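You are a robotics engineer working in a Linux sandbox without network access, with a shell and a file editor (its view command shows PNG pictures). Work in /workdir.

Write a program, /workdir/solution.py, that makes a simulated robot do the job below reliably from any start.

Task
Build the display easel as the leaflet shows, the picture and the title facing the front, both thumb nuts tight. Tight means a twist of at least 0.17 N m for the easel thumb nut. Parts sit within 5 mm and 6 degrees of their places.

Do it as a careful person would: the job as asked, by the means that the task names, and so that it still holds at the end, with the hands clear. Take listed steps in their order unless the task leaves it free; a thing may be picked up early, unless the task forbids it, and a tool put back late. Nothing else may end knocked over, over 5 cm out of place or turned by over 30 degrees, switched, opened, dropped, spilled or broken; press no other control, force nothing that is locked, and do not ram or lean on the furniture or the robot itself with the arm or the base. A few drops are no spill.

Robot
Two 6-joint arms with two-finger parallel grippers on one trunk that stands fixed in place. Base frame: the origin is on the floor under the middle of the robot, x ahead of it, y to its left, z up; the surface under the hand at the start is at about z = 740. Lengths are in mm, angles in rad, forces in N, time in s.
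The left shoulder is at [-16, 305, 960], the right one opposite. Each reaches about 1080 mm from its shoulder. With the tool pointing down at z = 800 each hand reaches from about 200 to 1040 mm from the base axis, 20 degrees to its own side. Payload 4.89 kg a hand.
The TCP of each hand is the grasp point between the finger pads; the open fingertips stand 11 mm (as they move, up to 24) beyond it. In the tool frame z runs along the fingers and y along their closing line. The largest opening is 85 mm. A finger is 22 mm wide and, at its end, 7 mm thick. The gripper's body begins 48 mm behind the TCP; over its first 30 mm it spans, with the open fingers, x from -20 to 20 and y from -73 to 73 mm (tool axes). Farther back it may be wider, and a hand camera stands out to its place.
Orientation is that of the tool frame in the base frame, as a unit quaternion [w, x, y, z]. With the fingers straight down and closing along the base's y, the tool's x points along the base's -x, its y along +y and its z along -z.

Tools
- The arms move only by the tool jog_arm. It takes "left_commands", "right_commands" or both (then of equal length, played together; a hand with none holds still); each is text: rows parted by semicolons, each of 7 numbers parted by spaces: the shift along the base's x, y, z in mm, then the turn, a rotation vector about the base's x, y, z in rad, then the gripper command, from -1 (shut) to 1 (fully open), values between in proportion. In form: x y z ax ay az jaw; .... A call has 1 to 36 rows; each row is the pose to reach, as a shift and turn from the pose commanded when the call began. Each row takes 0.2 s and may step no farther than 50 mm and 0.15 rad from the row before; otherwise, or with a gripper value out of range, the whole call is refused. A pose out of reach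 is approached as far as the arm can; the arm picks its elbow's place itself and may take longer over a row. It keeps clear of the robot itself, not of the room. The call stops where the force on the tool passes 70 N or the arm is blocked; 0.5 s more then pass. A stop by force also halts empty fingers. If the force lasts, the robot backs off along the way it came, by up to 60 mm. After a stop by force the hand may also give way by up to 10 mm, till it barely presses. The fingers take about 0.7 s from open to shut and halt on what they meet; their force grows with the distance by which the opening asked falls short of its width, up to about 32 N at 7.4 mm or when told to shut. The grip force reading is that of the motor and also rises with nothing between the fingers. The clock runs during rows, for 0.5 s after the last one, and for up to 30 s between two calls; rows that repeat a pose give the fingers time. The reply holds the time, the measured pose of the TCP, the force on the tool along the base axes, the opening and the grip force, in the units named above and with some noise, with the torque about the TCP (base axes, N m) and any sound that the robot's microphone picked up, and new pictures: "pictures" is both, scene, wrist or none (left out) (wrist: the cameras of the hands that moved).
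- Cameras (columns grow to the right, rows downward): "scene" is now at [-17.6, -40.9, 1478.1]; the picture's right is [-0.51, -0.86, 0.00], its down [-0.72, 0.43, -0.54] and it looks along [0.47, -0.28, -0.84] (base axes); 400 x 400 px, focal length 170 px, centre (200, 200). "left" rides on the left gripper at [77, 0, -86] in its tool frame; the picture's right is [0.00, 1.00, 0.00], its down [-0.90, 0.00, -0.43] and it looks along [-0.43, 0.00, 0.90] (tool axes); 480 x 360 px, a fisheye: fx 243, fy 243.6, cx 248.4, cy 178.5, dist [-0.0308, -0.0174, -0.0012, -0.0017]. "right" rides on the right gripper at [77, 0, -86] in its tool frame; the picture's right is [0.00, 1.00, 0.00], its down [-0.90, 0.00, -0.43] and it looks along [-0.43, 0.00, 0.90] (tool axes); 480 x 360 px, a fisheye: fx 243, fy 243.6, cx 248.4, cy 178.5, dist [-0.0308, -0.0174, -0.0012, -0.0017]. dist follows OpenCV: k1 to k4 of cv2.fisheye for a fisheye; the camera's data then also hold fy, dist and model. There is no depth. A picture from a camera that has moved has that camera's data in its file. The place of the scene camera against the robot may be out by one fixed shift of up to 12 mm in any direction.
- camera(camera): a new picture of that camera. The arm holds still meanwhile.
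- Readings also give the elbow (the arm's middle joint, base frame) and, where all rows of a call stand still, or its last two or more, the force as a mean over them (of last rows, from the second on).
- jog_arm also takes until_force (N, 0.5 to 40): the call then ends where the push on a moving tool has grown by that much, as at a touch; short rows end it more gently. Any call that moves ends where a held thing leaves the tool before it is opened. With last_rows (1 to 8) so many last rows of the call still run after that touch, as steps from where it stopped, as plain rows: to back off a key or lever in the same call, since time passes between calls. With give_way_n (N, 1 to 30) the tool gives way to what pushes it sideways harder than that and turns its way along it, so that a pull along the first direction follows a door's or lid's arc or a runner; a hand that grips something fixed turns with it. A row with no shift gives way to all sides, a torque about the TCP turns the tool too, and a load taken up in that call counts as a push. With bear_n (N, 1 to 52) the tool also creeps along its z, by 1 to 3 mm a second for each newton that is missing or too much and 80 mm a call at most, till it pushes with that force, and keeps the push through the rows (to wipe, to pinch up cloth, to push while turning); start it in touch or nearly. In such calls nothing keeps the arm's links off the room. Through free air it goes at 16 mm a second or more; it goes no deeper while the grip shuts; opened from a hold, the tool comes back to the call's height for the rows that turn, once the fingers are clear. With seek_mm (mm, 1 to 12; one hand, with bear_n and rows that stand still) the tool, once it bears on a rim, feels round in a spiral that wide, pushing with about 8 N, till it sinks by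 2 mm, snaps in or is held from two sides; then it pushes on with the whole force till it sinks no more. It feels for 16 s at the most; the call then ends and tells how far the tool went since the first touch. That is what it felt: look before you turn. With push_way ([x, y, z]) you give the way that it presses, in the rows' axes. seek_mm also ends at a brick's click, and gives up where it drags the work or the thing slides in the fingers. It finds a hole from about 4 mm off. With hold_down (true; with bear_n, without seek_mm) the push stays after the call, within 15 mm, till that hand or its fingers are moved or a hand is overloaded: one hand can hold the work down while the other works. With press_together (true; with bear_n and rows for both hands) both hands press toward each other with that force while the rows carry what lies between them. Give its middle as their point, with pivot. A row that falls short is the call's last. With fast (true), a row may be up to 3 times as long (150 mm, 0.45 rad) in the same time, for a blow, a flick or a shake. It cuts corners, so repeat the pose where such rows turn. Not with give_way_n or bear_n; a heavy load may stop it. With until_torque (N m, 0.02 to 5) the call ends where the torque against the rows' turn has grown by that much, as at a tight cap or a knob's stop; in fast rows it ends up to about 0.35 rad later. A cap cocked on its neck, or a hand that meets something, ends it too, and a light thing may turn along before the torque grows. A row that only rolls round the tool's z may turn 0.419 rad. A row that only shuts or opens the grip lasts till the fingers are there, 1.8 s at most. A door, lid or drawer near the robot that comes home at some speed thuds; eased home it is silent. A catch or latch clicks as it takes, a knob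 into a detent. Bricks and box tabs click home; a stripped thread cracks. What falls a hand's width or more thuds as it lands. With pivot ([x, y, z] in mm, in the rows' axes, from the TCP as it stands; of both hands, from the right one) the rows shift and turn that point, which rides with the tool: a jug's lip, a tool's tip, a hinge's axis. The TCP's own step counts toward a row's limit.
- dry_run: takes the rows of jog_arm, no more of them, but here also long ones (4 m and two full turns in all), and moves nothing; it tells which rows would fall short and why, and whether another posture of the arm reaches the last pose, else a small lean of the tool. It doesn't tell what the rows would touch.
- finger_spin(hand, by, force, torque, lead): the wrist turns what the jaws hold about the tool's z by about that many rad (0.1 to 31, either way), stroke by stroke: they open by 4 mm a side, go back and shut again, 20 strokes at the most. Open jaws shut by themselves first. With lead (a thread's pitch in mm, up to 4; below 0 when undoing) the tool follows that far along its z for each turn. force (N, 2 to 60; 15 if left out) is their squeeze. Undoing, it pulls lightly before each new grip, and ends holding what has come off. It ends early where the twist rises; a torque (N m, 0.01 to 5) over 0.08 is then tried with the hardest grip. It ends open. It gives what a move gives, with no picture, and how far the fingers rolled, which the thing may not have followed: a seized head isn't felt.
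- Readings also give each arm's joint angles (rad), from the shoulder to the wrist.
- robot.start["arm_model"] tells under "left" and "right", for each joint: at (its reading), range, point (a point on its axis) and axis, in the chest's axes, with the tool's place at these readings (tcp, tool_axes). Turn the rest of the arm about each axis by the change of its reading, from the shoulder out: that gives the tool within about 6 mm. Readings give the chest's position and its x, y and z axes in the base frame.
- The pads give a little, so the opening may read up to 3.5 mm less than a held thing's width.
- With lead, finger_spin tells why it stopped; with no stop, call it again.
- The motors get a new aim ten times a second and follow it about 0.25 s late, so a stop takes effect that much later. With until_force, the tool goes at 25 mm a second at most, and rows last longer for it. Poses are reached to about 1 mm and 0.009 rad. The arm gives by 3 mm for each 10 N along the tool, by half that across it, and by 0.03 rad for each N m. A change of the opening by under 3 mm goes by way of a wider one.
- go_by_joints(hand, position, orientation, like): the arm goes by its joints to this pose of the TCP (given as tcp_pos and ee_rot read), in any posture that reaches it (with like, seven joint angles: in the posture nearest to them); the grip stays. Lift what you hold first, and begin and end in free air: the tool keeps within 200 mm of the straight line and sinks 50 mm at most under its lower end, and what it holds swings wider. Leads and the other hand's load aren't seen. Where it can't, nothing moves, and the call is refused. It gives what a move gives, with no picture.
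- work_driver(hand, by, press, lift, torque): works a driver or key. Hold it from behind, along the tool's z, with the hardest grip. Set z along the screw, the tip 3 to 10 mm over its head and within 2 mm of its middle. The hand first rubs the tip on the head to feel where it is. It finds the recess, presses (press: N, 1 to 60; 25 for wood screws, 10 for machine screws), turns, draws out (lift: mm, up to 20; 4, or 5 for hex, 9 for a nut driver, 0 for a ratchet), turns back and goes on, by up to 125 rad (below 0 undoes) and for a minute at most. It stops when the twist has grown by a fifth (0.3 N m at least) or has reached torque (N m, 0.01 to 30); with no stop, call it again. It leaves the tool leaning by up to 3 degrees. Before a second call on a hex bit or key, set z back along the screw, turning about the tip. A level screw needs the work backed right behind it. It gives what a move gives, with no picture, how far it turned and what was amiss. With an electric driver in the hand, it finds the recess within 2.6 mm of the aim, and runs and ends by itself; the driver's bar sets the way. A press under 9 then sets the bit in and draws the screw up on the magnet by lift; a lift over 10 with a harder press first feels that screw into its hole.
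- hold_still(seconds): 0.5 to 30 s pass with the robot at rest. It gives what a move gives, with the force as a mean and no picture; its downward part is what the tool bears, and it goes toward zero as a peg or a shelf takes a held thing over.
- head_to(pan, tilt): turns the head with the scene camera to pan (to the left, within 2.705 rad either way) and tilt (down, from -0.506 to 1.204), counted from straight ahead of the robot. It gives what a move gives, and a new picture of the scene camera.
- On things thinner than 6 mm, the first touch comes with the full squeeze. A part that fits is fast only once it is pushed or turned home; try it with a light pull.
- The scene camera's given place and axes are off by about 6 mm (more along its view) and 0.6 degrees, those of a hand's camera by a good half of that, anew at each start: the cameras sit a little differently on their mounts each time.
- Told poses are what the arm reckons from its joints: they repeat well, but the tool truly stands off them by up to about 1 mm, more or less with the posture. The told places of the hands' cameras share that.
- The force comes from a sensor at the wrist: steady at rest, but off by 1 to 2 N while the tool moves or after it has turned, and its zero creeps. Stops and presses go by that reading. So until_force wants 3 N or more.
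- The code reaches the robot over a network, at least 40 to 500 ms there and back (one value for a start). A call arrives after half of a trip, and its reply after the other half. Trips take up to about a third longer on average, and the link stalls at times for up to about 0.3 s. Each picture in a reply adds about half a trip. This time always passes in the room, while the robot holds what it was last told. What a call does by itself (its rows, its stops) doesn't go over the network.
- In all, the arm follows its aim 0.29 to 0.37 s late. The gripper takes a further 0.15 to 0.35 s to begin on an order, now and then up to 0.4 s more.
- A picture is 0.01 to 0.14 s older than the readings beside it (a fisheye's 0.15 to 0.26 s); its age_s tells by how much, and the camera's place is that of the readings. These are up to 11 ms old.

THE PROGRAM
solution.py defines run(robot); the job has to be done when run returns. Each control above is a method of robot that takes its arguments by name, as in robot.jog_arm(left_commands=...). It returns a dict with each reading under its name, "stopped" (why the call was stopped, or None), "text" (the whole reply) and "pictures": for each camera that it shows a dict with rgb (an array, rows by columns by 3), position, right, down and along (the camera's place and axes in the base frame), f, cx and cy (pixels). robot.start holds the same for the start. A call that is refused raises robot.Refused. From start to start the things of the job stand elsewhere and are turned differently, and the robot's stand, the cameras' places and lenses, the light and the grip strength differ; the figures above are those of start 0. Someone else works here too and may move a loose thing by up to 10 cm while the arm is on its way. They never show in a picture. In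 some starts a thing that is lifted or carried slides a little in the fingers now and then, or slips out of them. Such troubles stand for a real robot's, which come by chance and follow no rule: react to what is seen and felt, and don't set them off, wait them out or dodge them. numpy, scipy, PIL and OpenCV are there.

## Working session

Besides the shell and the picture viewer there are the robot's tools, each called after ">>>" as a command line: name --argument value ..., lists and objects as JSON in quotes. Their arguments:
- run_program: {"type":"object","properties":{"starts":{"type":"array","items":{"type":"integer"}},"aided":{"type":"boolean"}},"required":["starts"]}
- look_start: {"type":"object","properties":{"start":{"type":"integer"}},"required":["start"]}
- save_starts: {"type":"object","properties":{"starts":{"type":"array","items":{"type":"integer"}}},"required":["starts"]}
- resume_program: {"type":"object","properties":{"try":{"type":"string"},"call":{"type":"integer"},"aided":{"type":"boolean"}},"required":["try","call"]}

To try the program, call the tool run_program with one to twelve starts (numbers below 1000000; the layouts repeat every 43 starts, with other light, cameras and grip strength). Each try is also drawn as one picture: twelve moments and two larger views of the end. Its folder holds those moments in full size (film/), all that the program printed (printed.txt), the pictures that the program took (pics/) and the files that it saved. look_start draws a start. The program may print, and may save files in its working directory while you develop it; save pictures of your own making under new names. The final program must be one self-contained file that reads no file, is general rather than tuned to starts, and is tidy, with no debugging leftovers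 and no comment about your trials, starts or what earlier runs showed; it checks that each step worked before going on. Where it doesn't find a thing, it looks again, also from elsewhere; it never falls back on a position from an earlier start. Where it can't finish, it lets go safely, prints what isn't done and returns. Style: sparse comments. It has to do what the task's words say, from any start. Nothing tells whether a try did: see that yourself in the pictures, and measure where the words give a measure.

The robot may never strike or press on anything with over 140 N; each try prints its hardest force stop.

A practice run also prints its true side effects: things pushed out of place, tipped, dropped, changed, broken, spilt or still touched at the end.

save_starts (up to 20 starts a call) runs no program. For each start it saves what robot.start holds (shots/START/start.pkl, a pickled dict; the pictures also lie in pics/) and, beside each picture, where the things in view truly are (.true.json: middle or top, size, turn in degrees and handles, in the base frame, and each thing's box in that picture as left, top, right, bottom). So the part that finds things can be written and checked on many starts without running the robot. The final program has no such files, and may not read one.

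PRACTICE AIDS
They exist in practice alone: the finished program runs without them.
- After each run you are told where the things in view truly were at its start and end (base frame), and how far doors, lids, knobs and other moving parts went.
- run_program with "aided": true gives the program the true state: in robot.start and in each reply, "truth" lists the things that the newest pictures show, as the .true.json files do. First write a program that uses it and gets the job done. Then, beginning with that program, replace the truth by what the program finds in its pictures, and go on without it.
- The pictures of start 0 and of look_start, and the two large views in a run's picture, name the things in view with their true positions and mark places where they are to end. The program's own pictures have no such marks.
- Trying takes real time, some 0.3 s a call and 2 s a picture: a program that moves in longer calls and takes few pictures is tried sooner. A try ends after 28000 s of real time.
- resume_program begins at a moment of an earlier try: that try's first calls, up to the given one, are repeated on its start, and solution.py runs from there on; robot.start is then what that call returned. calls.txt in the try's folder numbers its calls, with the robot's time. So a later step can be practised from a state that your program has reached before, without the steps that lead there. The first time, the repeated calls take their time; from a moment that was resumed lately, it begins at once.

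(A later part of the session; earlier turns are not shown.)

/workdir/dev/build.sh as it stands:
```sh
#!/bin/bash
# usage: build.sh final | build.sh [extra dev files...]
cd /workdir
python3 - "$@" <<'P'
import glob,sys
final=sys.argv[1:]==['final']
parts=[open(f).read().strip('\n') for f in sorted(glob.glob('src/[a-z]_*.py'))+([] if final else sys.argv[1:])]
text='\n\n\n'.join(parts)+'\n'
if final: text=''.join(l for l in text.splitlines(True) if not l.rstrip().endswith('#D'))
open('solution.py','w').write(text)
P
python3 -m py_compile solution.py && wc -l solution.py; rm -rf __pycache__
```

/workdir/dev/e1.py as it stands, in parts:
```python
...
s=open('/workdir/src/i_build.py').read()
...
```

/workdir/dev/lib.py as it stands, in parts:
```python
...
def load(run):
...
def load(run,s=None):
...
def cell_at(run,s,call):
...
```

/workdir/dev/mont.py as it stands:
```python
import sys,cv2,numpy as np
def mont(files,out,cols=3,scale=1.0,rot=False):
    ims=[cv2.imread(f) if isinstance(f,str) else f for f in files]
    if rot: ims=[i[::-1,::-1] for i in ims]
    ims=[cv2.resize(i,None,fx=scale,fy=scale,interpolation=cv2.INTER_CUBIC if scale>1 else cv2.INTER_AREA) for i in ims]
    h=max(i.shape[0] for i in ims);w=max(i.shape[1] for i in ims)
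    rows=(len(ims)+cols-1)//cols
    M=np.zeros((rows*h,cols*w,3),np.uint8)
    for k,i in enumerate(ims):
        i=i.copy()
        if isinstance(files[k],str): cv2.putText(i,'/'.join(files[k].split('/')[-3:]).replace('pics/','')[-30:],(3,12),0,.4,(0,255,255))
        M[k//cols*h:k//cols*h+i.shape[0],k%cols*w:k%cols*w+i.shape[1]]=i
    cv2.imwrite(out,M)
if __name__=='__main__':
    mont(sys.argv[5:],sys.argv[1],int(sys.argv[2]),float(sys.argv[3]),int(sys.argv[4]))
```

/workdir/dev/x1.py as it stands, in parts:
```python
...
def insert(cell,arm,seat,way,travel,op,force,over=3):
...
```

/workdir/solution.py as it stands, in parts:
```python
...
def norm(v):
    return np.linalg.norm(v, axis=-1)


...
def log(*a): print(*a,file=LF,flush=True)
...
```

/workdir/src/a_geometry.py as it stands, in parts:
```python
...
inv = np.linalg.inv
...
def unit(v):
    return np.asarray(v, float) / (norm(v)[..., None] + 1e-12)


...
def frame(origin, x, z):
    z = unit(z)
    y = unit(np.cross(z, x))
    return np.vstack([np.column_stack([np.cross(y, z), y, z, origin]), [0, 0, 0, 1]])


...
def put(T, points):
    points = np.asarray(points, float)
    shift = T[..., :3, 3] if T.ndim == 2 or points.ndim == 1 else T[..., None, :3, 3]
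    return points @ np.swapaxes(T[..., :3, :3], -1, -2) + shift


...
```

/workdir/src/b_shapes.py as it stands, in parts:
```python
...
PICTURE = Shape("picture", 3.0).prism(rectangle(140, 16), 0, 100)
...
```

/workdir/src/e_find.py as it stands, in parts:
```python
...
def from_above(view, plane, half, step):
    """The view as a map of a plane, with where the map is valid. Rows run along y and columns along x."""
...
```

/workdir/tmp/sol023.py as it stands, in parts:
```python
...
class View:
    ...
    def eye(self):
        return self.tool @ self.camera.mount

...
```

>>> run_program --starts '[100,101,104,105,106,107,109,111,112,114,115,117]' --aided true

```text
start 100: the program ran to its end; ended at 1124 s after 327 calls; force stops 0; side effects: none; picture: runs/025_start100/film.png
truly, at the start (base frame, mm): weighted easel plinth middle [632.0, -370.0, 755.0], turned -95.0 degrees; easel post middle [552.0, -184.0, 748.0], turned -91.0 degrees; tusk peg middle [448.0, -109.0, 745.0], turned -149.0 degrees; thick washer middle [388.0, -147.0, 743.0], turned 179.0 degrees; easel post middle [627.0, -111.0, 748.0], turned -90.0 degrees; tusk peg middle [385.0, -482.0, 745.0], turned 174.0 degrees; thick washer middle [493.0, -290.0, 743.0], turned 119.0 degrees; wide picture ledge middle [618.0, -549.0, 748.0], turned 171.0 degrees; display picture middle [660.0, -51.0, 796.0], turned 9.0 degrees; clamp bar middle [621.0, -636.0, 748.0], turned -7.0 degrees; head rail middle [446.0, -600.0, 746.0], turned 84.0 degrees; sloped title block middle [529.0, -386.0, 750.0], turned -117.0 degrees; easel thumb nut middle [406.0, -331.0, 747.0], turned -62.0 degrees; easel thumb nut middle [468.0, -466.0, 747.0], turned 171.0 degrees; grooved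 picture block middle [660.0, -51.0, 749.0], turned 9.0 degrees
truly, at the end (base frame, mm): weighted easel plinth middle [632.0, -370.0, 755.0], turned -95.0 degrees; easel post middle [635.0, -458.0, 864.0], turned -97.0 degrees; tusk peg middle [647.0, -283.0, 797.0], turned -96.0 degrees; thick washer middle [650.0, -284.0, 970.0], turned 146.0 degrees; easel post middle [650.0, -284.0, 864.0], turned -97.0 degrees; tusk peg middle [631.0, -458.0, 797.0], turned -96.0 degrees; thick washer middle [634.0, -459.0, 970.0], turned 113.0 degrees; wide picture ledge middle [642.0, -371.0, 810.0], turned 85.0 degrees; display picture middle [642.0, -370.0, 862.0], turned -95.0 degrees; clamp bar middle [642.0, -371.0, 914.0], turned -95.0 degrees; head rail middle [641.0, -371.0, 961.0], turned 85.0 degrees; sloped title block middle [597.0, -367.0, 776.0], turned -94.0 degrees; easel thumb nut middle [635.0, -458.0, 980.0], turned -94.0 degrees; easel thumb nut middle [650.0, -284.0, 980.0], turned 175.0 degrees
right thumb nut: bears a twist of 0.28 N m
left thumb nut: bears a twist of 0.26 N m
The easel is built.

start 101: the program ran to its end; ended at 1192 s after 316 calls; force stops 0; side effects: none; picture: runs/025_start101/film.png
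truly, at the start (base frame, mm): weighted easel plinth middle [703.0, 116.0, 755.0], turned -66.0 degrees; easel post middle [567.0, 213.0, 748.0], turned -44.0 degrees; tusk peg middle [522.0, -31.0, 745.0], turned -84.0 degrees; thick washer middle [682.0, -134.0, 743.0], turned -90.0 degrees; easel post middle [536.0, 247.0, 748.0], turned -39.0 degrees; tusk peg middle [380.0, 162.0, 745.0], turned -32.0 degrees; thick washer middle [526.0, 99.0, 743.0], turned 12.0 degrees; wide picture ledge middle [799.0, -24.0, 748.0], turned 47.0 degrees; display picture middle [513.0, 333.0, 796.0], turned 46.0 degrees; clamp bar middle [877.0, -46.0, 748.0], turned 49.0 degrees; head rail middle [860.0, -153.0, 746.0], turned 52.0 degrees; sloped title block middle [596.0, 8.0, 750.0], turned -43.0 degrees; easel thumb nut middle [631.0, -93.0, 747.0], turned -162.0 degrees; easel thumb nut middle [679.0, -61.0, 747.0], turned 129.0 degrees; grooved picture block middle [513.0, 333.0, 749.0], turned 46.0 degrees; easel leaflet middle [812.0, 316.0, 873.0], turned -44.0 degrees
truly, at the end (base frame, mm): weighted easel plinth middle [703.0, 116.0, 755.0], turned -66.0 degrees; easel post middle [747.0, 40.0, 864.0], turned -68.0 degrees; tusk peg middle [744.0, 39.0, 797.0], turned -66.0 degrees; thick washer middle [675.0, 200.0, 970.0], turned -21.0 degrees; easel post middle [676.0, 201.0, 864.0], turned -68.0 degrees; tusk peg middle [673.0, 199.0, 797.0], turned -67.0 degrees; thick washer middle [747.0, 40.0, 970.0], turned 4.0 degrees; wide picture ledge middle [711.0, 121.0, 810.0], turned 114.0 degrees; display picture middle [711.0, 121.0, 862.0], turned -66.0 degrees; clamp bar middle [711.0, 120.0, 914.0], turned 114.0 degrees; head rail middle [711.0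, 121.0, 961.0], turned 114.0 degrees; sloped title block middle [670.0, 101.0, 776.0], turned -66.0 degrees; easel thumb nut middle [747.0, 41.0, 980.0], turned -148.0 degrees; easel thumb nut middle [676.0, 201.0, 980.0], turned 132.0 degrees
right thumb nut: bears a twist of 0.26 N m
left thumb nut: bears a twist of 0.30 N m
The easel is built.

start 104: the program ran to its end; ended at 1874 s after 543 calls; force stops 0; side effects: none; picture: runs/025_start104/film.png
truly, at the start (base frame, mm): weighted easel plinth middle [688.0, 2.0, 755.0], turned -35.0 degrees; easel post middle [521.0, 86.0, 748.0], turned -40.0 degrees; tusk peg middle [448.0, -75.0, 745.0], turned -114.0 degrees; thick washer middle [618.0, -185.0, 743.0], turned 129.0 degrees; easel post middle [443.0, 117.0, 748.0], turned -44.0 degrees; tusk peg middle [372.0, 124.0, 745.0], turned -4.0 degrees; thick washer middle [618.0, -270.0, 743.0], turned -83.0 degrees; wide picture ledge middle [782.0, -150.0, 748.0], turned 49.0 degrees; display picture middle [439.0, 221.0, 796.0], turned 26.0 degrees; clamp bar middle [821.0, -199.0, 748.0], turned 45.0 degrees; head rail middle [853.0, -254.0, 746.0], turned 34.0 degrees; sloped title block middle [591.0, -91.0, 750.0], turned -35.0 degrees; easel thumb nut middle [683.0, -255.0, 747.0], turned 110.0 degrees; easel thumb nut middle [666.0, -125.0, 747.0], turned -127.0 degrees; easel leaflet middle [809.0, 168.0, 873.0], turned -42.0 degrees; grooved picture block middle [439.0, 221.0, 749.0], turned 26.0 degrees
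truly, at the end (base frame, mm): weighted easel plinth middle [688.0, 1.0, 755.0], turned -35.0 degrees; easel post middle [766.0, -40.0, 864.0], turned -36.0 degrees; tusk peg middle [619.0, 57.0, 797.0], turned -36.0 degrees; thick washer middle [620.0, 59.0, 970.0], turned 155.0 degrees; easel post middle [621.0, 60.0, 864.0], turned -37.0 degrees; tusk peg middle [764.0, -44.0, 797.0], turned -35.0 degrees; thick washer middle [766.0, -40.0, 970.0], turned -43.0 degrees; wide picture ledge middle [693.0, 10.0, 810.0], turned -35.0 degrees; display picture middle [694.0, 9.0, 862.0], turned -35.0 degrees; clamp bar middle [693.0, 10.0, 914.0], turned -35.0 degrees; head rail middle [692.0, 10.0, 961.0], turned -34.0 degrees; sloped title block middle [666.0, -28.0, 776.0], turned -35.0 degrees; easel thumb nut middle [621.0, 60.0, 980.0], turned 36.0 degrees; easel thumb nut middle [765.0, -40.0, 980.0], turned -115.0 degrees
right post: the post slipped out of the fingers
right post: the fingers missed the post
right post: the post slipped out of the fingers
left post: the post slipped out of the fingers
right peg: the peg slipped out of the fingers
right washer: the washer slipped out of the fingers
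right thumb nut: bears a twist of 0.25 N m
left thumb nut: the thumb nut slipped out of the fingers
left thumb nut: bears a twist of 0.12 N m
left thumb nut: the left thumb nut does not get tight
left thumb nut: bears a twist of 0.19 N m
left thumb nut: the left thumb nut does not get tight
left thumb nut: bears a twist of 0.25 N m
title block: the title block slipped out of the fingers
The easel is built.

start 105: the program ran to its end; ended at 1164 s after 308 calls; force stops 0; side effects: none; picture: runs/025_start105/film.png
truly, at the start (base frame, mm): weighted easel plinth middle [669.0, 101.0, 755.0], turned 130.0 degrees; easel post middle [536.0, 203.0, 748.0], turned -48.0 degrees; tusk peg middle [630.0, -116.0, 745.0], turned 173.0 degrees; thick washer middle [389.0, 95.0, 743.0], turned 92.0 degrees; easel post middle [507.0, 249.0, 748.0], turned -48.0 degrees; tusk peg middle [558.0, 2.0, 745.0], turned 33.0 degrees; thick washer middle [485.0, 52.0, 743.0], turned -62.0 degrees; wide picture ledge middle [775.0, -38.0, 748.0], turned -136.0 degrees; display picture middle [385.0, 242.0, 796.0], turned 42.0 degrees; clamp bar middle [811.0, -181.0, 748.0], turned 57.0 degrees; head rail middle [906.0, -179.0, 746.0], turned -135.0 degrees; sloped title block middle [618.0, 18.0, 750.0], turned -40.0 degrees; easel thumb nut middle [587.0, -61.0, 747.0], turned 119.0 degrees; easel thumb nut middle [670.0, -35.0, 747.0], turned 127.0 degrees; grooved picture block middle [385.0, 242.0, 749.0], turned 42.0 degrees; easel leaflet middle [867.0, 261.0, 873.0], turned -44.0 degrees
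truly, at the end (base frame, mm): weighted easel plinth middle [670.0, 101.0, 755.0], turned -30.0 degrees; easel post middle [599.0, 153.0, 864.0], turned -32.0 degrees; tusk peg middle [597.0, 151.0, 797.0], turned -30.0 degrees; easel post middle [751.0, 65.0, 864.0], turned -32.0 degrees; tusk peg middle [749.0, 62.0, 797.0], turned -31.0 degrees; thick washer middle [751.0, 65.0, 970.0], turned -51.0 degrees; wide picture ledge middle [674.0, 109.0, 810.0], turned -30.0 degrees; display picture middle [674.0, 109.0, 862.0], turned -29.0 degrees; clamp bar middle [675.0, 109.0, 914.0], turned -30.0 degrees; head rail middle [674.0, 109.0, 961.0], turned 150.0 degrees; sloped title block middle [652.0, 70.0, 776.0], turned -30.0 degrees; easel thumb nut middle [750.0, 66.0, 980.0], turned 127.0 degrees
clamp bar: the clamp bar is not as it was
right thumb nut: bears a twist of 0.25 N m
left thumb nut: bears a twist of 0.31 N m
The easel is built.

start 106: the program ran to its end; ended at 1288 s after 342 calls; force stops 0; side effects: none; picture: runs/025_start106/film.png
truly, at the start (base frame, mm): weighted easel plinth middle [584.0, -321.0, 755.0], turned -105.0 degrees; easel post middle [544.0, -144.0, 748.0], turned -99.0 degrees; tusk peg middle [407.0, -305.0, 745.0], turned 156.0 degrees; thick washer middle [344.0, -158.0, 743.0], turned -142.0 degrees; easel post middle [556.0, -76.0, 748.0], turned -88.0 degrees; tusk peg middle [365.0, -213.0, 745.0], turned -147.0 degrees; thick washer middle [351.0, -364.0, 743.0], turned -90.0 degrees; wide picture ledge middle [390.0, -563.0, 748.0], turned -88.0 degrees; display picture middle [602.0, -19.0, 796.0], turned 3.0 degrees; clamp bar middle [572.0, -516.0, 748.0], turned 173.0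 degrees; head rail middle [605.0, -637.0, 746.0], turned -9.0 degrees; sloped title block middle [470.0, -290.0, 750.0], turned -98.0 degrees; easel thumb nut middle [377.0, -417.0, 747.0], turned 114.0 degrees; easel thumb nut middle [458.0, -420.0, 747.0], turned 173.0 degrees; grooved picture block middle [602.0, -19.0, 749.0], turned 3.0 degrees
truly, at the end (base frame, mm): weighted easel plinth middle [581.0, -319.0, 755.0], turned -103.0 degrees; easel post middle [571.0, -406.0, 864.0], turned -105.0 degrees; tusk peg middle [567.0, -406.0, 797.0], turned -104.0 degrees; easel post middle [611.0, -236.0, 864.0], turned 75.0 degrees; tusk peg middle [608.0, -235.0, 797.0], turned -104.0 degrees; thick washer middle [611.0, -236.0, 970.0], turned -79.0 degrees; wide picture ledge middle [591.0, -321.0, 810.0], turned 77.0 degrees; display picture middle [591.0, -320.0, 862.0], turned -103.0 degrees; clamp bar middle [591.0, -321.0, 914.0], turned -104.0 degrees; head rail middle [590.0, -321.0, 961.0], turned 77.0 degrees; sloped title block middle [547.0, -310.0, 776.0], turned -104.0 degrees; easel thumb nut middle [611.0, -236.0, 980.0], turned 128.0 degrees; easel thumb nut middle [571.0, -406.0, 980.0], turned 152.0 degrees
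left post: the post slipped out of the fingers
ledge: the plinth is not where it was
right thumb nut: bears a twist of 0.31 N m
left thumb nut: bears a twist of 0.25 N m
The easel is built.

start 107: the program ran to its end; ended at 1172 s after 306 calls; force stops 0; side effects: none; picture: runs/025_start107/film.png
truly, at the start (base frame, mm): weighted easel plinth middle [633.0, -321.0, 755.0], turned 70.0 degrees; easel post middle [540.0, -137.0, 748.0], turned -91.0 degrees; tusk peg middle [384.0, -89.0, 745.0], turned -12.0 degrees; thick washer middle [387.0, -171.0, 743.0], turned 121.0 degrees; easel post middle [596.0, -92.0, 748.0], turned -86.0 degrees; tusk peg middle [399.0, -528.0, 745.0], turned 158.0 degrees; thick washer middle [457.0, -481.0, 743.0], turned -50.0 degrees; wide picture ledge middle [601.0, -503.0, 748.0], turned -1.0 degrees; display picture middle [685.0, -20.0, 796.0], turned 1.0 degrees; clamp bar middle [567.0, -579.0, 748.0], turned 3.0 degrees; head rail middle [544.0, -628.0, 746.0], turned 1.0 degrees; sloped title block middle [481.0, -301.0, 750.0], turned -86.0 degrees; easel thumb nut middle [493.0, -375.0, 747.0], turned -111.0 degrees; easel thumb nut middle [456.0, -428.0, 747.0], turned 73.0 degrees; grooved picture block middle [685.0, -20.0, 749.0], turned 1.0 degrees
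truly, at the end (base frame, mm): weighted easel plinth middle [633.0, -321.0, 755.0], turned -70.0 degrees; easel post middle [673.0, -400.0, 864.0], turned -71.0 degrees; tusk peg middle [670.0, -401.0, 797.0], turned -70.0 degrees; thick washer middle [672.0, -400.0, 970.0], turned 112.0 degrees; easel post middle [611.0, -235.0, 864.0], turned -72.0 degrees; tusk peg middle [608.0, -236.0, 797.0], turned -71.0 degrees; thick washer middle [611.0, -235.0, 970.0], turned 29.0 degrees; wide picture ledge middle [642.0, -317.0, 810.0], turned -70.0 degrees; display picture middle [641.0, -317.0, 862.0], turned -70.0 degrees; clamp bar middle [642.0, -317.0, 914.0], turned -70.0 degrees; head rail middle [641.0, -318.0, 961.0], turned -70.0 degrees; sloped title block middle [599.0, -333.0, 776.0], turned -70.0 degrees; easel thumb nut middle [611.0, -235.0, 980.0], turned -97.0 degrees; easel thumb nut middle [673.0, -400.0, 980.0], turned 49.0 degrees
right thumb nut: bears a twist of 0.38 N m
left thumb nut: bears a twist of 0.31 N m
The easel is built.

start 109: the program ran to its end; ended at 1115 s after 296 calls; force stops 0; side effects: none; picture: runs/025_start109/film.png
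truly, at the start (base frame, mm): weighted easel plinth middle [652.0, 65.0, 755.0], turned -48.0 degrees; easel post middle [528.0, 196.0, 748.0], turned -44.0 degrees; tusk peg middle [406.0, 32.0, 745.0], turned 153.0 degrees; thick washer middle [459.0, -47.0, 743.0], turned -86.0 degrees; easel post middle [481.0, 200.0, 748.0], turned -47.0 degrees; tusk peg middle [596.0, -163.0, 745.0], turned -107.0 degrees; thick washer middle [659.0, -180.0, 743.0], turned 129.0 degrees; wide picture ledge middle [776.0, -48.0, 748.0], turned 45.0 degrees; display picture middle [404.0, 224.0, 796.0], turned 23.0 degrees; clamp bar middle [751.0, -194.0, 748.0], turned 47.0 degrees; head rail middle [844.0, -181.0, 746.0], turned 47.0 degrees; sloped title block middle [542.0, 24.0, 750.0], turned -30.0 degrees; easel thumb nut middle [556.0, -84.0, 747.0], turned 123.0 degrees; easel thumb nut middle [642.0, -56.0, 747.0], turned 139.0 degrees; easel leaflet middle [830.0, 229.0, 873.0], turned -46.0 degrees; grooved picture block middle [404.0, 224.0, 749.0], turned 23.0 degrees
truly, at the end (base frame, mm): weighted easel plinth middle [652.0, 65.0, 755.0], turned -48.0 degrees; easel post middle [718.0, 6.0, 864.0], turned -50.0 degrees; tusk peg middle [715.0, 4.0, 797.0], turned -49.0 degrees; thick washer middle [600.0, 137.0, 970.0], turned -60.0 degrees; easel post middle [601.0, 137.0, 864.0], turned -50.0 degrees; tusk peg middle [598.0, 134.0, 797.0], turned -49.0 degrees; thick washer middle [717.0, 6.0, 970.0], turned 154.0 degrees; wide picture ledge middle [659.0, 71.0, 810.0], turned -48.0 degrees; display picture middle [659.0, 71.0, 862.0], turned -48.0 degrees; clamp bar middle [659.0, 71.0, 914.0], turned -48.0 degrees; head rail middle [659.0, 71.0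, 961.0], turned -48.0 degrees; sloped title block middle [625.0, 41.0, 776.0], turned -48.0 degrees; easel thumb nut middle [718.0, 6.0, 980.0], turned 108.0 degrees; easel thumb nut middle [601.0, 136.0, 980.0], turned 113.0 degrees
right thumb nut: bears a twist of 0.29 N m
left thumb nut: bears a twist of 0.29 N m
The easel is built.

start 111: the program ran to its end; ended at 1187 s after 306 calls; force stops 0; side effects: none; picture: runs/025_start111/film.png
truly, at the start (base frame, mm): weighted easel plinth middle [697.0, -323.0, 755.0], turned -84.0 degrees; easel post middle [628.0, -158.0, 748.0], turned -89.0 degrees; tusk peg middle [526.0, -285.0, 745.0], turned -98.0 degrees; thick washer middle [486.0, -542.0, 743.0], turned 46.0 degrees; easel post middle [566.0, -94.0, 748.0], turned -95.0 degrees; tusk peg middle [456.0, -150.0, 745.0], turned 117.0 degrees; thick washer middle [588.0, -371.0, 743.0], turned 162.0 degrees; wide picture ledge middle [659.0, -502.0, 748.0], turned 2.0 degrees; display picture middle [561.0, -12.0, 796.0], turned -33.0 degrees; clamp bar middle [694.0, -572.0, 748.0], turned 5.0 degrees; head rail middle [570.0, -649.0, 746.0], turned 1.0 degrees; sloped title block middle [543.0, -349.0, 750.0], turned -95.0 degrees; easel thumb nut middle [498.0, -388.0, 747.0], turned 11.0 degrees; easel thumb nut middle [498.0, -330.0, 747.0], turned 98.0 degrees; grooved picture block middle [561.0, -12.0, 749.0], turned -33.0 degrees; easel leaflet middle [883.0, -267.0, 873.0], turned -90.0 degrees
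truly, at the end (base frame, mm): weighted easel plinth middle [697.0, -323.0, 755.0], turned -84.0 degrees; easel post middle [717.0, -409.0, 864.0], turned -85.0 degrees; tusk peg middle [713.0, -410.0, 797.0], turned -84.0 degrees; thick washer middle [697.0, -235.0, 970.0], turned 46.0 degrees; easel post middle [697.0, -235.0, 864.0], turned -86.0 degrees; tusk peg middle [694.0, -235.0, 797.0], turned -84.0 degrees; thick washer middle [716.0, -409.0, 970.0], turned 166.0 degrees; wide picture ledge middle [706.0, -322.0, 810.0], turned -84.0 degrees; display picture middle [707.0, -321.0, 862.0], turned -84.0 degrees; clamp bar middle [707.0, -322.0, 914.0], turned -84.0 degrees; head rail middle [706.0, -322.0, 961.0], turned -83.0 degrees; sloped title block middle [662.0, -327.0, 776.0], turned -84.0 degrees; easel thumb nut middle [697.0, -235.0, 980.0], turned -3.0 degrees; easel thumb nut middle [717.0, -409.0, 980.0], turned 110.0 degrees
left washer: the washer slipped out of the fingers
right thumb nut: bears a twist of 0.27 N m
left thumb nut: bears a twist of 0.26 N m
The easel is built.

start 112: the program ran to its end; ended at 1156 s after 324 calls; force stops 0; side effects: none; picture: runs/025_start112/film.png
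truly, at the start (base frame, mm): weighted easel plinth middle [647.0, -408.0, 755.0], turned -83.0 degrees; easel post middle [597.0, -255.0, 748.0], turned -88.0 degrees; tusk peg middle [447.0, -405.0, 745.0], turned -100.0 degrees; thick washer middle [465.0, -666.0, 743.0], turned -133.0 degrees; easel post middle [595.0, -208.0, 748.0], turned -95.0 degrees; tusk peg middle [447.0, -132.0, 745.0], turned 113.0 degrees; thick washer middle [395.0, -244.0, 743.0], turned -106.0 degrees; wide picture ledge middle [593.0, -580.0, 748.0], turned -4.0 degrees; display picture middle [594.0, -133.0, 796.0], turned 1.0 degrees; clamp bar middle [657.0, -677.0, 748.0], turned 1.0 degrees; head rail middle [651.0, -747.0, 746.0], turned -10.0 degrees; sloped title block middle [517.0, -361.0, 750.0], turned -120.0 degrees; easel thumb nut middle [538.0, -438.0, 747.0], turned -140.0 degrees; easel thumb nut middle [466.0, -480.0, 747.0], turned -122.0 degrees; grooved picture block middle [594.0, -133.0, 749.0], turned 1.0 degrees; easel leaflet middle [828.0, -330.0, 873.0], turned -90.0 degrees
truly, at the end (base frame, mm): weighted easel plinth middle [647.0, -408.0, 755.0], turned -83.0 degrees; easel post middle [668.0, -494.0, 864.0], turned -85.0 degrees; tusk peg middle [665.0, -495.0, 797.0], turned -84.0 degrees; thick washer middle [647.0, -321.0, 970.0], turned -60.0 degrees; easel post middle [647.0, -320.0, 864.0], turned -85.0 degrees; tusk peg middle [643.0, -320.0, 797.0], turned -84.0 degrees; thick washer middle [668.0, -494.0, 970.0], turned -100.0 degrees; wide picture ledge middle [657.0, -407.0, 810.0], turned 97.0 degrees; display picture middle [657.0, -407.0, 862.0], turned -82.0 degrees; clamp bar middle [657.0, -407.0, 914.0], turned -83.0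 degrees; head rail middle [656.0, -407.0, 961.0], turned -83.0 degrees; sloped title block middle [612.0, -413.0, 776.0], turned -83.0 degrees; easel thumb nut middle [668.0, -494.0, 980.0], turned -152.0 degrees; easel thumb nut middle [647.0, -321.0, 980.0], turned -137.0 degrees
right thumb nut: bears a twist of 0.37 N m
left thumb nut: the thumb nut slipped out of the fingers
left thumb nut: bears a twist of 0.26 N m
The easel is built.

start 114: the program ran to its end; ended at 1276 s after 330 calls; force stops 0; side effects: none; picture: runs/025_start114/film.png
truly, at the start (base frame, mm): weighted easel plinth middle [541.0, -305.0, 755.0], turned -90.0 degrees; easel post middle [503.0, -152.0, 748.0], turned -85.0 degrees; tusk peg middle [356.0, -43.0, 745.0], turned -12.0 degrees; thick washer middle [402.0, -240.0, 743.0], turned 129.0 degrees; easel post middle [519.0, -91.0, 748.0], turned -90.0 degrees; tusk peg middle [346.0, -203.0, 745.0], turned -175.0 degrees; thick washer middle [639.0, -276.0, 743.0], turned 0.0 degrees; wide picture ledge middle [558.0, -500.0, 748.0], turned -4.0 degrees; display picture middle [505.0, -9.0, 796.0], turned -5.0 degrees; clamp bar middle [548.0, -570.0, 748.0], turned 0.0 degrees; head rail middle [564.0, -646.0, 746.0], turned -8.0 degrees; sloped title block middle [413.0, -324.0, 750.0], turned -70.0 degrees; easel thumb nut middle [393.0, -389.0, 747.0], turned 94.0 degrees; easel thumb nut middle [436.0, -440.0, 747.0], turned 98.0 degrees; grooved picture block middle [505.0, -9.0, 749.0], turned -5.0 degrees; easel leaflet middle [789.0, -338.0, 873.0], turned -93.0 degrees
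truly, at the end (base frame, mm): weighted easel plinth middle [541.0, -305.0, 755.0], turned -90.0 degrees; easel post middle [552.0, -392.0, 864.0], turned -91.0 degrees; tusk peg middle [547.0, -393.0, 797.0], turned -90.0 degrees; thick washer middle [552.0, -392.0, 970.0], turned 130.0 degrees; easel post middle [550.0, -217.0, 864.0], turned -92.0 degrees; tusk peg middle [547.0, -217.0, 797.0], turned -90.0 degrees; thick washer middle [550.0, -217.0, 970.0], turned 21.0 degrees; wide picture ledge middle [551.0, -305.0, 810.0], turned -90.0 degrees; display picture middle [551.0, -304.0, 862.0], turned -90.0 degrees; clamp bar middle [551.0, -305.0, 914.0], turned -90.0 degrees; head rail middle [551.0, -305.0, 961.0], turned -89.0 degrees; sloped title block middle [506.0, -305.0, 776.0], turned -90.0 degrees; easel thumb nut middle [550.0, -217.0, 980.0], turned 64.0 degrees; easel thumb nut middle [552.0, -392.0, 980.0], turned 91.0 degrees
ledge: the fingers missed the ledge
right thumb nut: bears a twist of 0.30 N m
left thumb nut: bears a twist of 0.25 N m
top of the frame: it stood 2.5 mm off its place
The easel is built.

start 115: the program ran to its end; ended at 1100 s after 313 calls; force stops 0; side effects: none; picture: runs/025_start115/film.png
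truly, at the start (base frame, mm): weighted easel plinth middle [620.0, -402.0, 755.0], turned -76.0 degrees; easel post middle [558.0, -239.0, 748.0], turned -86.0 degrees; tusk peg middle [430.0, -602.0, 745.0], turned -89.0 degrees; thick washer middle [523.0, -130.0, 743.0], turned 87.0 degrees; easel post middle [591.0, -171.0, 748.0], turned -89.0 degrees; tusk peg middle [399.0, -372.0, 745.0], turned -65.0 degrees; thick washer middle [451.0, -697.0, 743.0], turned -76.0 degrees; wide picture ledge middle [599.0, -599.0, 748.0], turned -1.0 degrees; display picture middle [631.0, -97.0, 796.0], turned 1.0 degrees; clamp bar middle [599.0, -679.0, 748.0], turned -1.0 degrees; head rail middle [564.0, -750.0, 746.0], turned 3.0 degrees; sloped title block middle [488.0, -399.0, 750.0], turned -127.0 degrees; easel thumb nut middle [424.0, -453.0, 747.0], turned 93.0 degrees; easel thumb nut middle [471.0, -500.0, 747.0], turned 163.0 degrees; grooved picture block middle [631.0, -97.0, 749.0], turned 1.0 degrees
truly, at the end (base frame, mm): weighted easel plinth middle [620.0, -402.0, 755.0], turned -76.0 degrees; easel post middle [651.0, -484.0, 864.0], turned -77.0 degrees; tusk peg middle [648.0, -485.0, 797.0], turned -76.0 degrees; thick washer middle [651.0, -484.0, 970.0], turned 72.0 degrees; easel post middle [608.0, -314.0, 864.0], turned -78.0 degrees; tusk peg middle [604.0, -315.0, 797.0], turned -76.0 degrees; thick washer middle [607.0, -314.0, 970.0], turned -3.0 degrees; wide picture ledge middle [629.0, -399.0, 810.0], turned -76.0 degrees; display picture middle [629.0, -399.0, 862.0], turned -75.0 degrees; clamp bar middle [629.0, -399.0, 914.0], turned -76.0 degrees; head rail middle [628.0, -400.0, 961.0], turned -75.0 degrees; sloped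 title block middle [585.0, -410.0, 776.0], turned -75.0 degrees; easel thumb nut middle [608.0, -314.0, 980.0], turned 80.0 degrees; easel thumb nut middle [651.0, -484.0, 980.0], turned 170.0 degrees
left post: the fingers missed the post
right thumb nut: bears a twist of 0.27 N m
left thumb nut: bears a twist of 0.30 N m
The easel is built.

start 117: the program ran to its end; ended at 1300 s after 358 calls; force stops 0; side effects: none; picture: runs/025_start117/film.png
truly, at the start (base frame, mm): weighted easel plinth middle [658.0, 141.0, 755.0], turned -45.0 degrees; easel post middle [508.0, 250.0, 748.0], turned -43.0 degrees; tusk peg middle [635.0, 289.0, 745.0], turned 65.0 degrees; thick washer middle [525.0, -57.0, 743.0], turned 47.0 degrees; easel post middle [514.0, 320.0, 748.0], turned -44.0 degrees; tusk peg middle [541.0, 99.0, 745.0], turned -67.0 degrees; thick washer middle [773.0, 173.0, 743.0], turned 71.0 degrees; wide picture ledge middle [771.0, -25.0, 748.0], turned 44.0 degrees; display picture middle [466.0, 384.0, 796.0], turned 77.0 degrees; clamp bar middle [836.0, -66.0, 748.0], turned 46.0 degrees; head rail middle [928.0, -52.0, 746.0], turned 47.0 degrees; sloped title block middle [594.0, 60.0, 750.0], turned -52.0 degrees; easel thumb nut middle [556.0, -26.0, 747.0], turned -156.0 degrees; easel thumb nut middle [680.0, -20.0, 747.0], turned 68.0 degrees; grooved picture block middle [466.0, 384.0, 749.0], turned 77.0 degrees; easel leaflet middle [853.0, 274.0, 873.0], turned -45.0 degrees
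truly, at the end (base frame, mm): weighted easel plinth middle [658.0, 141.0, 755.0], turned -45.0 degrees; easel post middle [727.0, 86.0, 864.0], turned -47.0 degrees; tusk peg middle [600.0, 208.0, 797.0], turned -46.0 degrees; easel post middle [603.0, 211.0, 864.0], turned -47.0 degrees; tusk peg middle [724.0, 83.0, 797.0], turned -45.0 degrees; thick washer middle [602.0, 210.0, 970.0], turned -171.0 degrees; wide picture ledge middle [664.0, 148.0, 810.0], turned -45.0 degrees; display picture middle [664.0, 149.0, 862.0], turned -44.0 degrees; clamp bar middle [665.0, 148.0, 914.0], turned -45.0 degrees; head rail middle [665.0, 147.0, 961.0], turned -45.0 degrees; sloped title block middle [633.0, 116.0, 776.0], turned -45.0 degrees; easel thumb nut middle [603.0, 211.0, 980.0], turned -161.0 degrees; easel thumb nut middle [727.0, 86.0, 980.0], turned 62.0 degrees
right post: the fingers met something on the way to the post
left washer: the washer is not as it was
right thumb nut: bears a twist of 0.25 N m
left thumb nut: bears a twist of 0.28 N m
The easel is built.
```

```bash
cd /workdir/dev; cat > rep.py <<'E'
import sys,glob,pickle,re,numpy as np
for d in sorted(glob.glob('/workdir/runs/%03d_*'%int(sys.argv[1]))):
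    t=open(d+'/log.txt').read();L=pickle.load(open(d+'/log.pkl','rb'))[1]
    dabs=[(s.split()[0]+s.split()[1][:5],s.count(' dab ')) for s in t.split('\n== ')[1:] if s.count(' dab ')>1]
    F=[(round(float(np.linalg.norm(r[h+'_ft_force']))),k+1) for k,(n,kw,r) in enumerate(L) for h in('left','right') if h+'_ft_force' in r]
    odd={re.sub(r'[\d.]+','#',l)[:60] for n,kw,r in L for l in r.get('text','').split('\n') if not l.startswith(('left','right','chest','head','time','stopped in','fingers ro','strokes'))}
    print(d.split('start')[1],dabs,'F',sorted(F)[-3:],'leant'*('leant' in t),'| tw',' '.join(re.findall(r'  tw (\S+)',t)).replace('0.','.')[:150])
    ODD=globals().get('ODD',set())|odd
print(ODD)
E
python3 rep.py 25; ./build.sh final; cp ../solution.py ../tmp/final_a.py
```

```text
100 [('0right', 5)] F [(15, 56), (15, 57), (16, 58)]  | tw .00 .13 .13 .11 .11 .10 .10 .07 .03 .03 .03 .00 -.05 -.06 .00 .06 .13 .17 .20 .24 .28 zero-.02 .12 .10 .11 .08 .08 .07 .04 .02 .01 -.04 -.06 .06 .10 .
101 [('1left', 2)] F [(4, 202), (5, 270), (6, 141)]  | tw .06 .05 .02 .02 -.01 -.02 .00 -.02 .06 .14 .17 .24 .24 .26 zero.01 -.03 .05 .14 .20 .30 zero-.01
104 [('9left', 3), ('11left', 3), ('13title', 5)] F [(5, 522), (6, 290), (6, 534)]  | tw .01 -.01 .00 -.02 .00 -.08 -.07 -.02 .00 .01 .09 .15 .22 .25 zero.02 .12 .10 .10 .12 .12 .11 .08 .08 .09 .09 .07 .08 .04 .03 .00 .01 -.01 .01 -.04 -.0
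105 [] F [(14, 16), (17, 17), (17, 18)]  | tw .03 .25 zero-.00 .18 .23 .31 zero.01
106 [('0right', 4), ('5pictu', 4)] F [(6, 126), (6, 128), (6, 285)]  | tw .23 .31 zero-.01 .03 .01 -.01 -.02 -.03 -.05 -.09 -.10 .01 .08 .14 .17 .19 .22 .25 zero.00
107 [('0right', 3)] F [(15, 13), (18, 14), (18, 15)]  | tw .23 .38 zero-.00 -.02 .06 .15 .22 .24 .31 zero.00
109 [('1left', 7)] F [(4, 206), (4, 251), (9, 152)]  | tw .06 .19 .29 zero.01 .29 zero.03
111 [] F [(6, 261), (8, 136), (8, 211)]  | tw -.10 -.03 -.01 -.02 .04 .08 .15 .24 .27 zero-.02 .26 zero.00
112 [] F [(6, 290), (7, 213), (8, 74)]  | tw .00 .16 .37 zero-.01 .20 .21 .26 zero-.01
114 [('1left', 2), ('13title', 2)] F [(8, 102), (8, 103), (8, 145)]  | tw .08 .14 .14 .13 .13 .10 .07 .06 .02 .01 -.01 -.04 -.09 -.12 -.04 -.03 -.00 .04 .09 .21 .23 .30 zero-.02 -.08 .01 .10 .17 .25 zero.01
115 [('1left', 2)] F [(5, 160), (5, 266), (6, 219)]  | tw .06 .17 .27 zero-.00 .20 .30 zero.03
117 [] F [(9, 71), (9, 236), (10, 68)]  | tw -.02 -.01 .00 .06 .12 .20 .25 zero.00 .00 .08 .19 .28 zero.00
{'heard: thud', 'stopped: the twist at the wrist rose to the torque asked for'}
2124 solution.py
```

```bash
cd /workdir/dev; cat > ../tmp/a.py <<'E'
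import sys;sys.path.insert(0,'/workdir/dev')
from lib import *
ims=[]
for s in (100,101,104,105,106,107):
    L,V,S,H=load(25,s);k=S[13]['call'];c=cell_at(25,s,k);p=[b for b in c.built if b.shape is PICTURE][0]
    vs=[v for n,v in V.items() if not isinstance(n,str) and n>S[6]['call']]
    plane=p.T@frame((0,-8,50),X,-Y)
    v=max(vs,key=lambda v:unit(put(inv(plane),v.eye[:3,3]))[2]*from_above(v,plane,(70,50),5)[1].mean())
    col,ok,_=from_above(v,plane,(80,60),.7);im=col[::-1,:,::-1]
    c0=cell_at(25,s,7);p=[b for b in c0.loose if b.shape is PICTURE][0];plane=p.T@frame((0,-8,50),X,-Y)
    vs=[v for n,v in V.items() if not isinstance(n,str) and n<S[4]['call']]
    v=max(vs,key=lambda v:unit(put(inv(plane),v.eye[:3,3]))[2]*from_above(v,plane,(70,50),5)[1].mean()**4/norm(v.eye[:3,3]-p.middle))
    col,ok,_=from_above(v,plane,(80,60),.7);ims.append(np.vstack([im,col[::-1,:,::-1]]))
    l=np.log(from_above(v,plane,(55,40),10)[0]+6).mean(1);print(s,l[:,0],l[:,0]-l[:,1],l[:,2]-l[:,1])
cv2.imwrite('../tmp/a.png',np.hstack(ims))
E
python3 ../tmp/a.py
```

```text
100 [3.6  3.64 4.16 4.45 4.69 4.79 4.72 4.49 4.1 ] [0.23 0.54 0.58 0.53 0.28 0.22 0.43 0.44 0.32] [-0.28 -0.36 -0.41 -0.48 -0.42 -0.43 -0.46 -0.12  0.28]
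101 [3.85 3.84 4.32 4.58 4.82 4.91 4.85 4.6  4.22] [0.23 0.54 0.59 0.54 0.28 0.25 0.46 0.45 0.34] [-0.25 -0.28 -0.38 -0.47 -0.43 -0.44 -0.46 -0.11  0.29]
104 [3.78 3.75 4.28 4.59 4.84 4.92 4.87 4.61 4.23] [0.18 0.5  0.54 0.5  0.23 0.21 0.45 0.4  0.29] [-0.24 -0.23 -0.33 -0.41 -0.4  -0.41 -0.46 -0.08  0.34]
105 [3.61 3.74 4.19 4.45 4.7  4.8  4.76 4.5  4.13] [0.18 0.49 0.53 0.49 0.23 0.19 0.43 0.4  0.28] [-0.19 -0.15 -0.24 -0.33 -0.34 -0.36 -0.39 -0.04  0.35]
106 [3.56 3.76 4.18 4.43 4.69 4.73 4.63 4.37 3.98] [0.25 0.46 0.5  0.45 0.17 0.23 0.44 0.36 0.21] [-0.23 -0.1  -0.23 -0.34 -0.34 -0.38 -0.36  0.02  0.38]
107 [3.72 3.57 3.97 4.2  4.42 4.47 4.39 4.13 3.76] [0.12 0.36 0.43 0.41 0.15 0.22 0.41 0.33 0.2 ] [-0.18 -0.12 -0.21 -0.3  -0.34 -0.37 -0.34 -0.02  0.32][ WARN:0@4.798] global loadsave.cpp:1063 imwrite_ Unsupported depth image for selected encoder is fallbacked to CV_8U.
```

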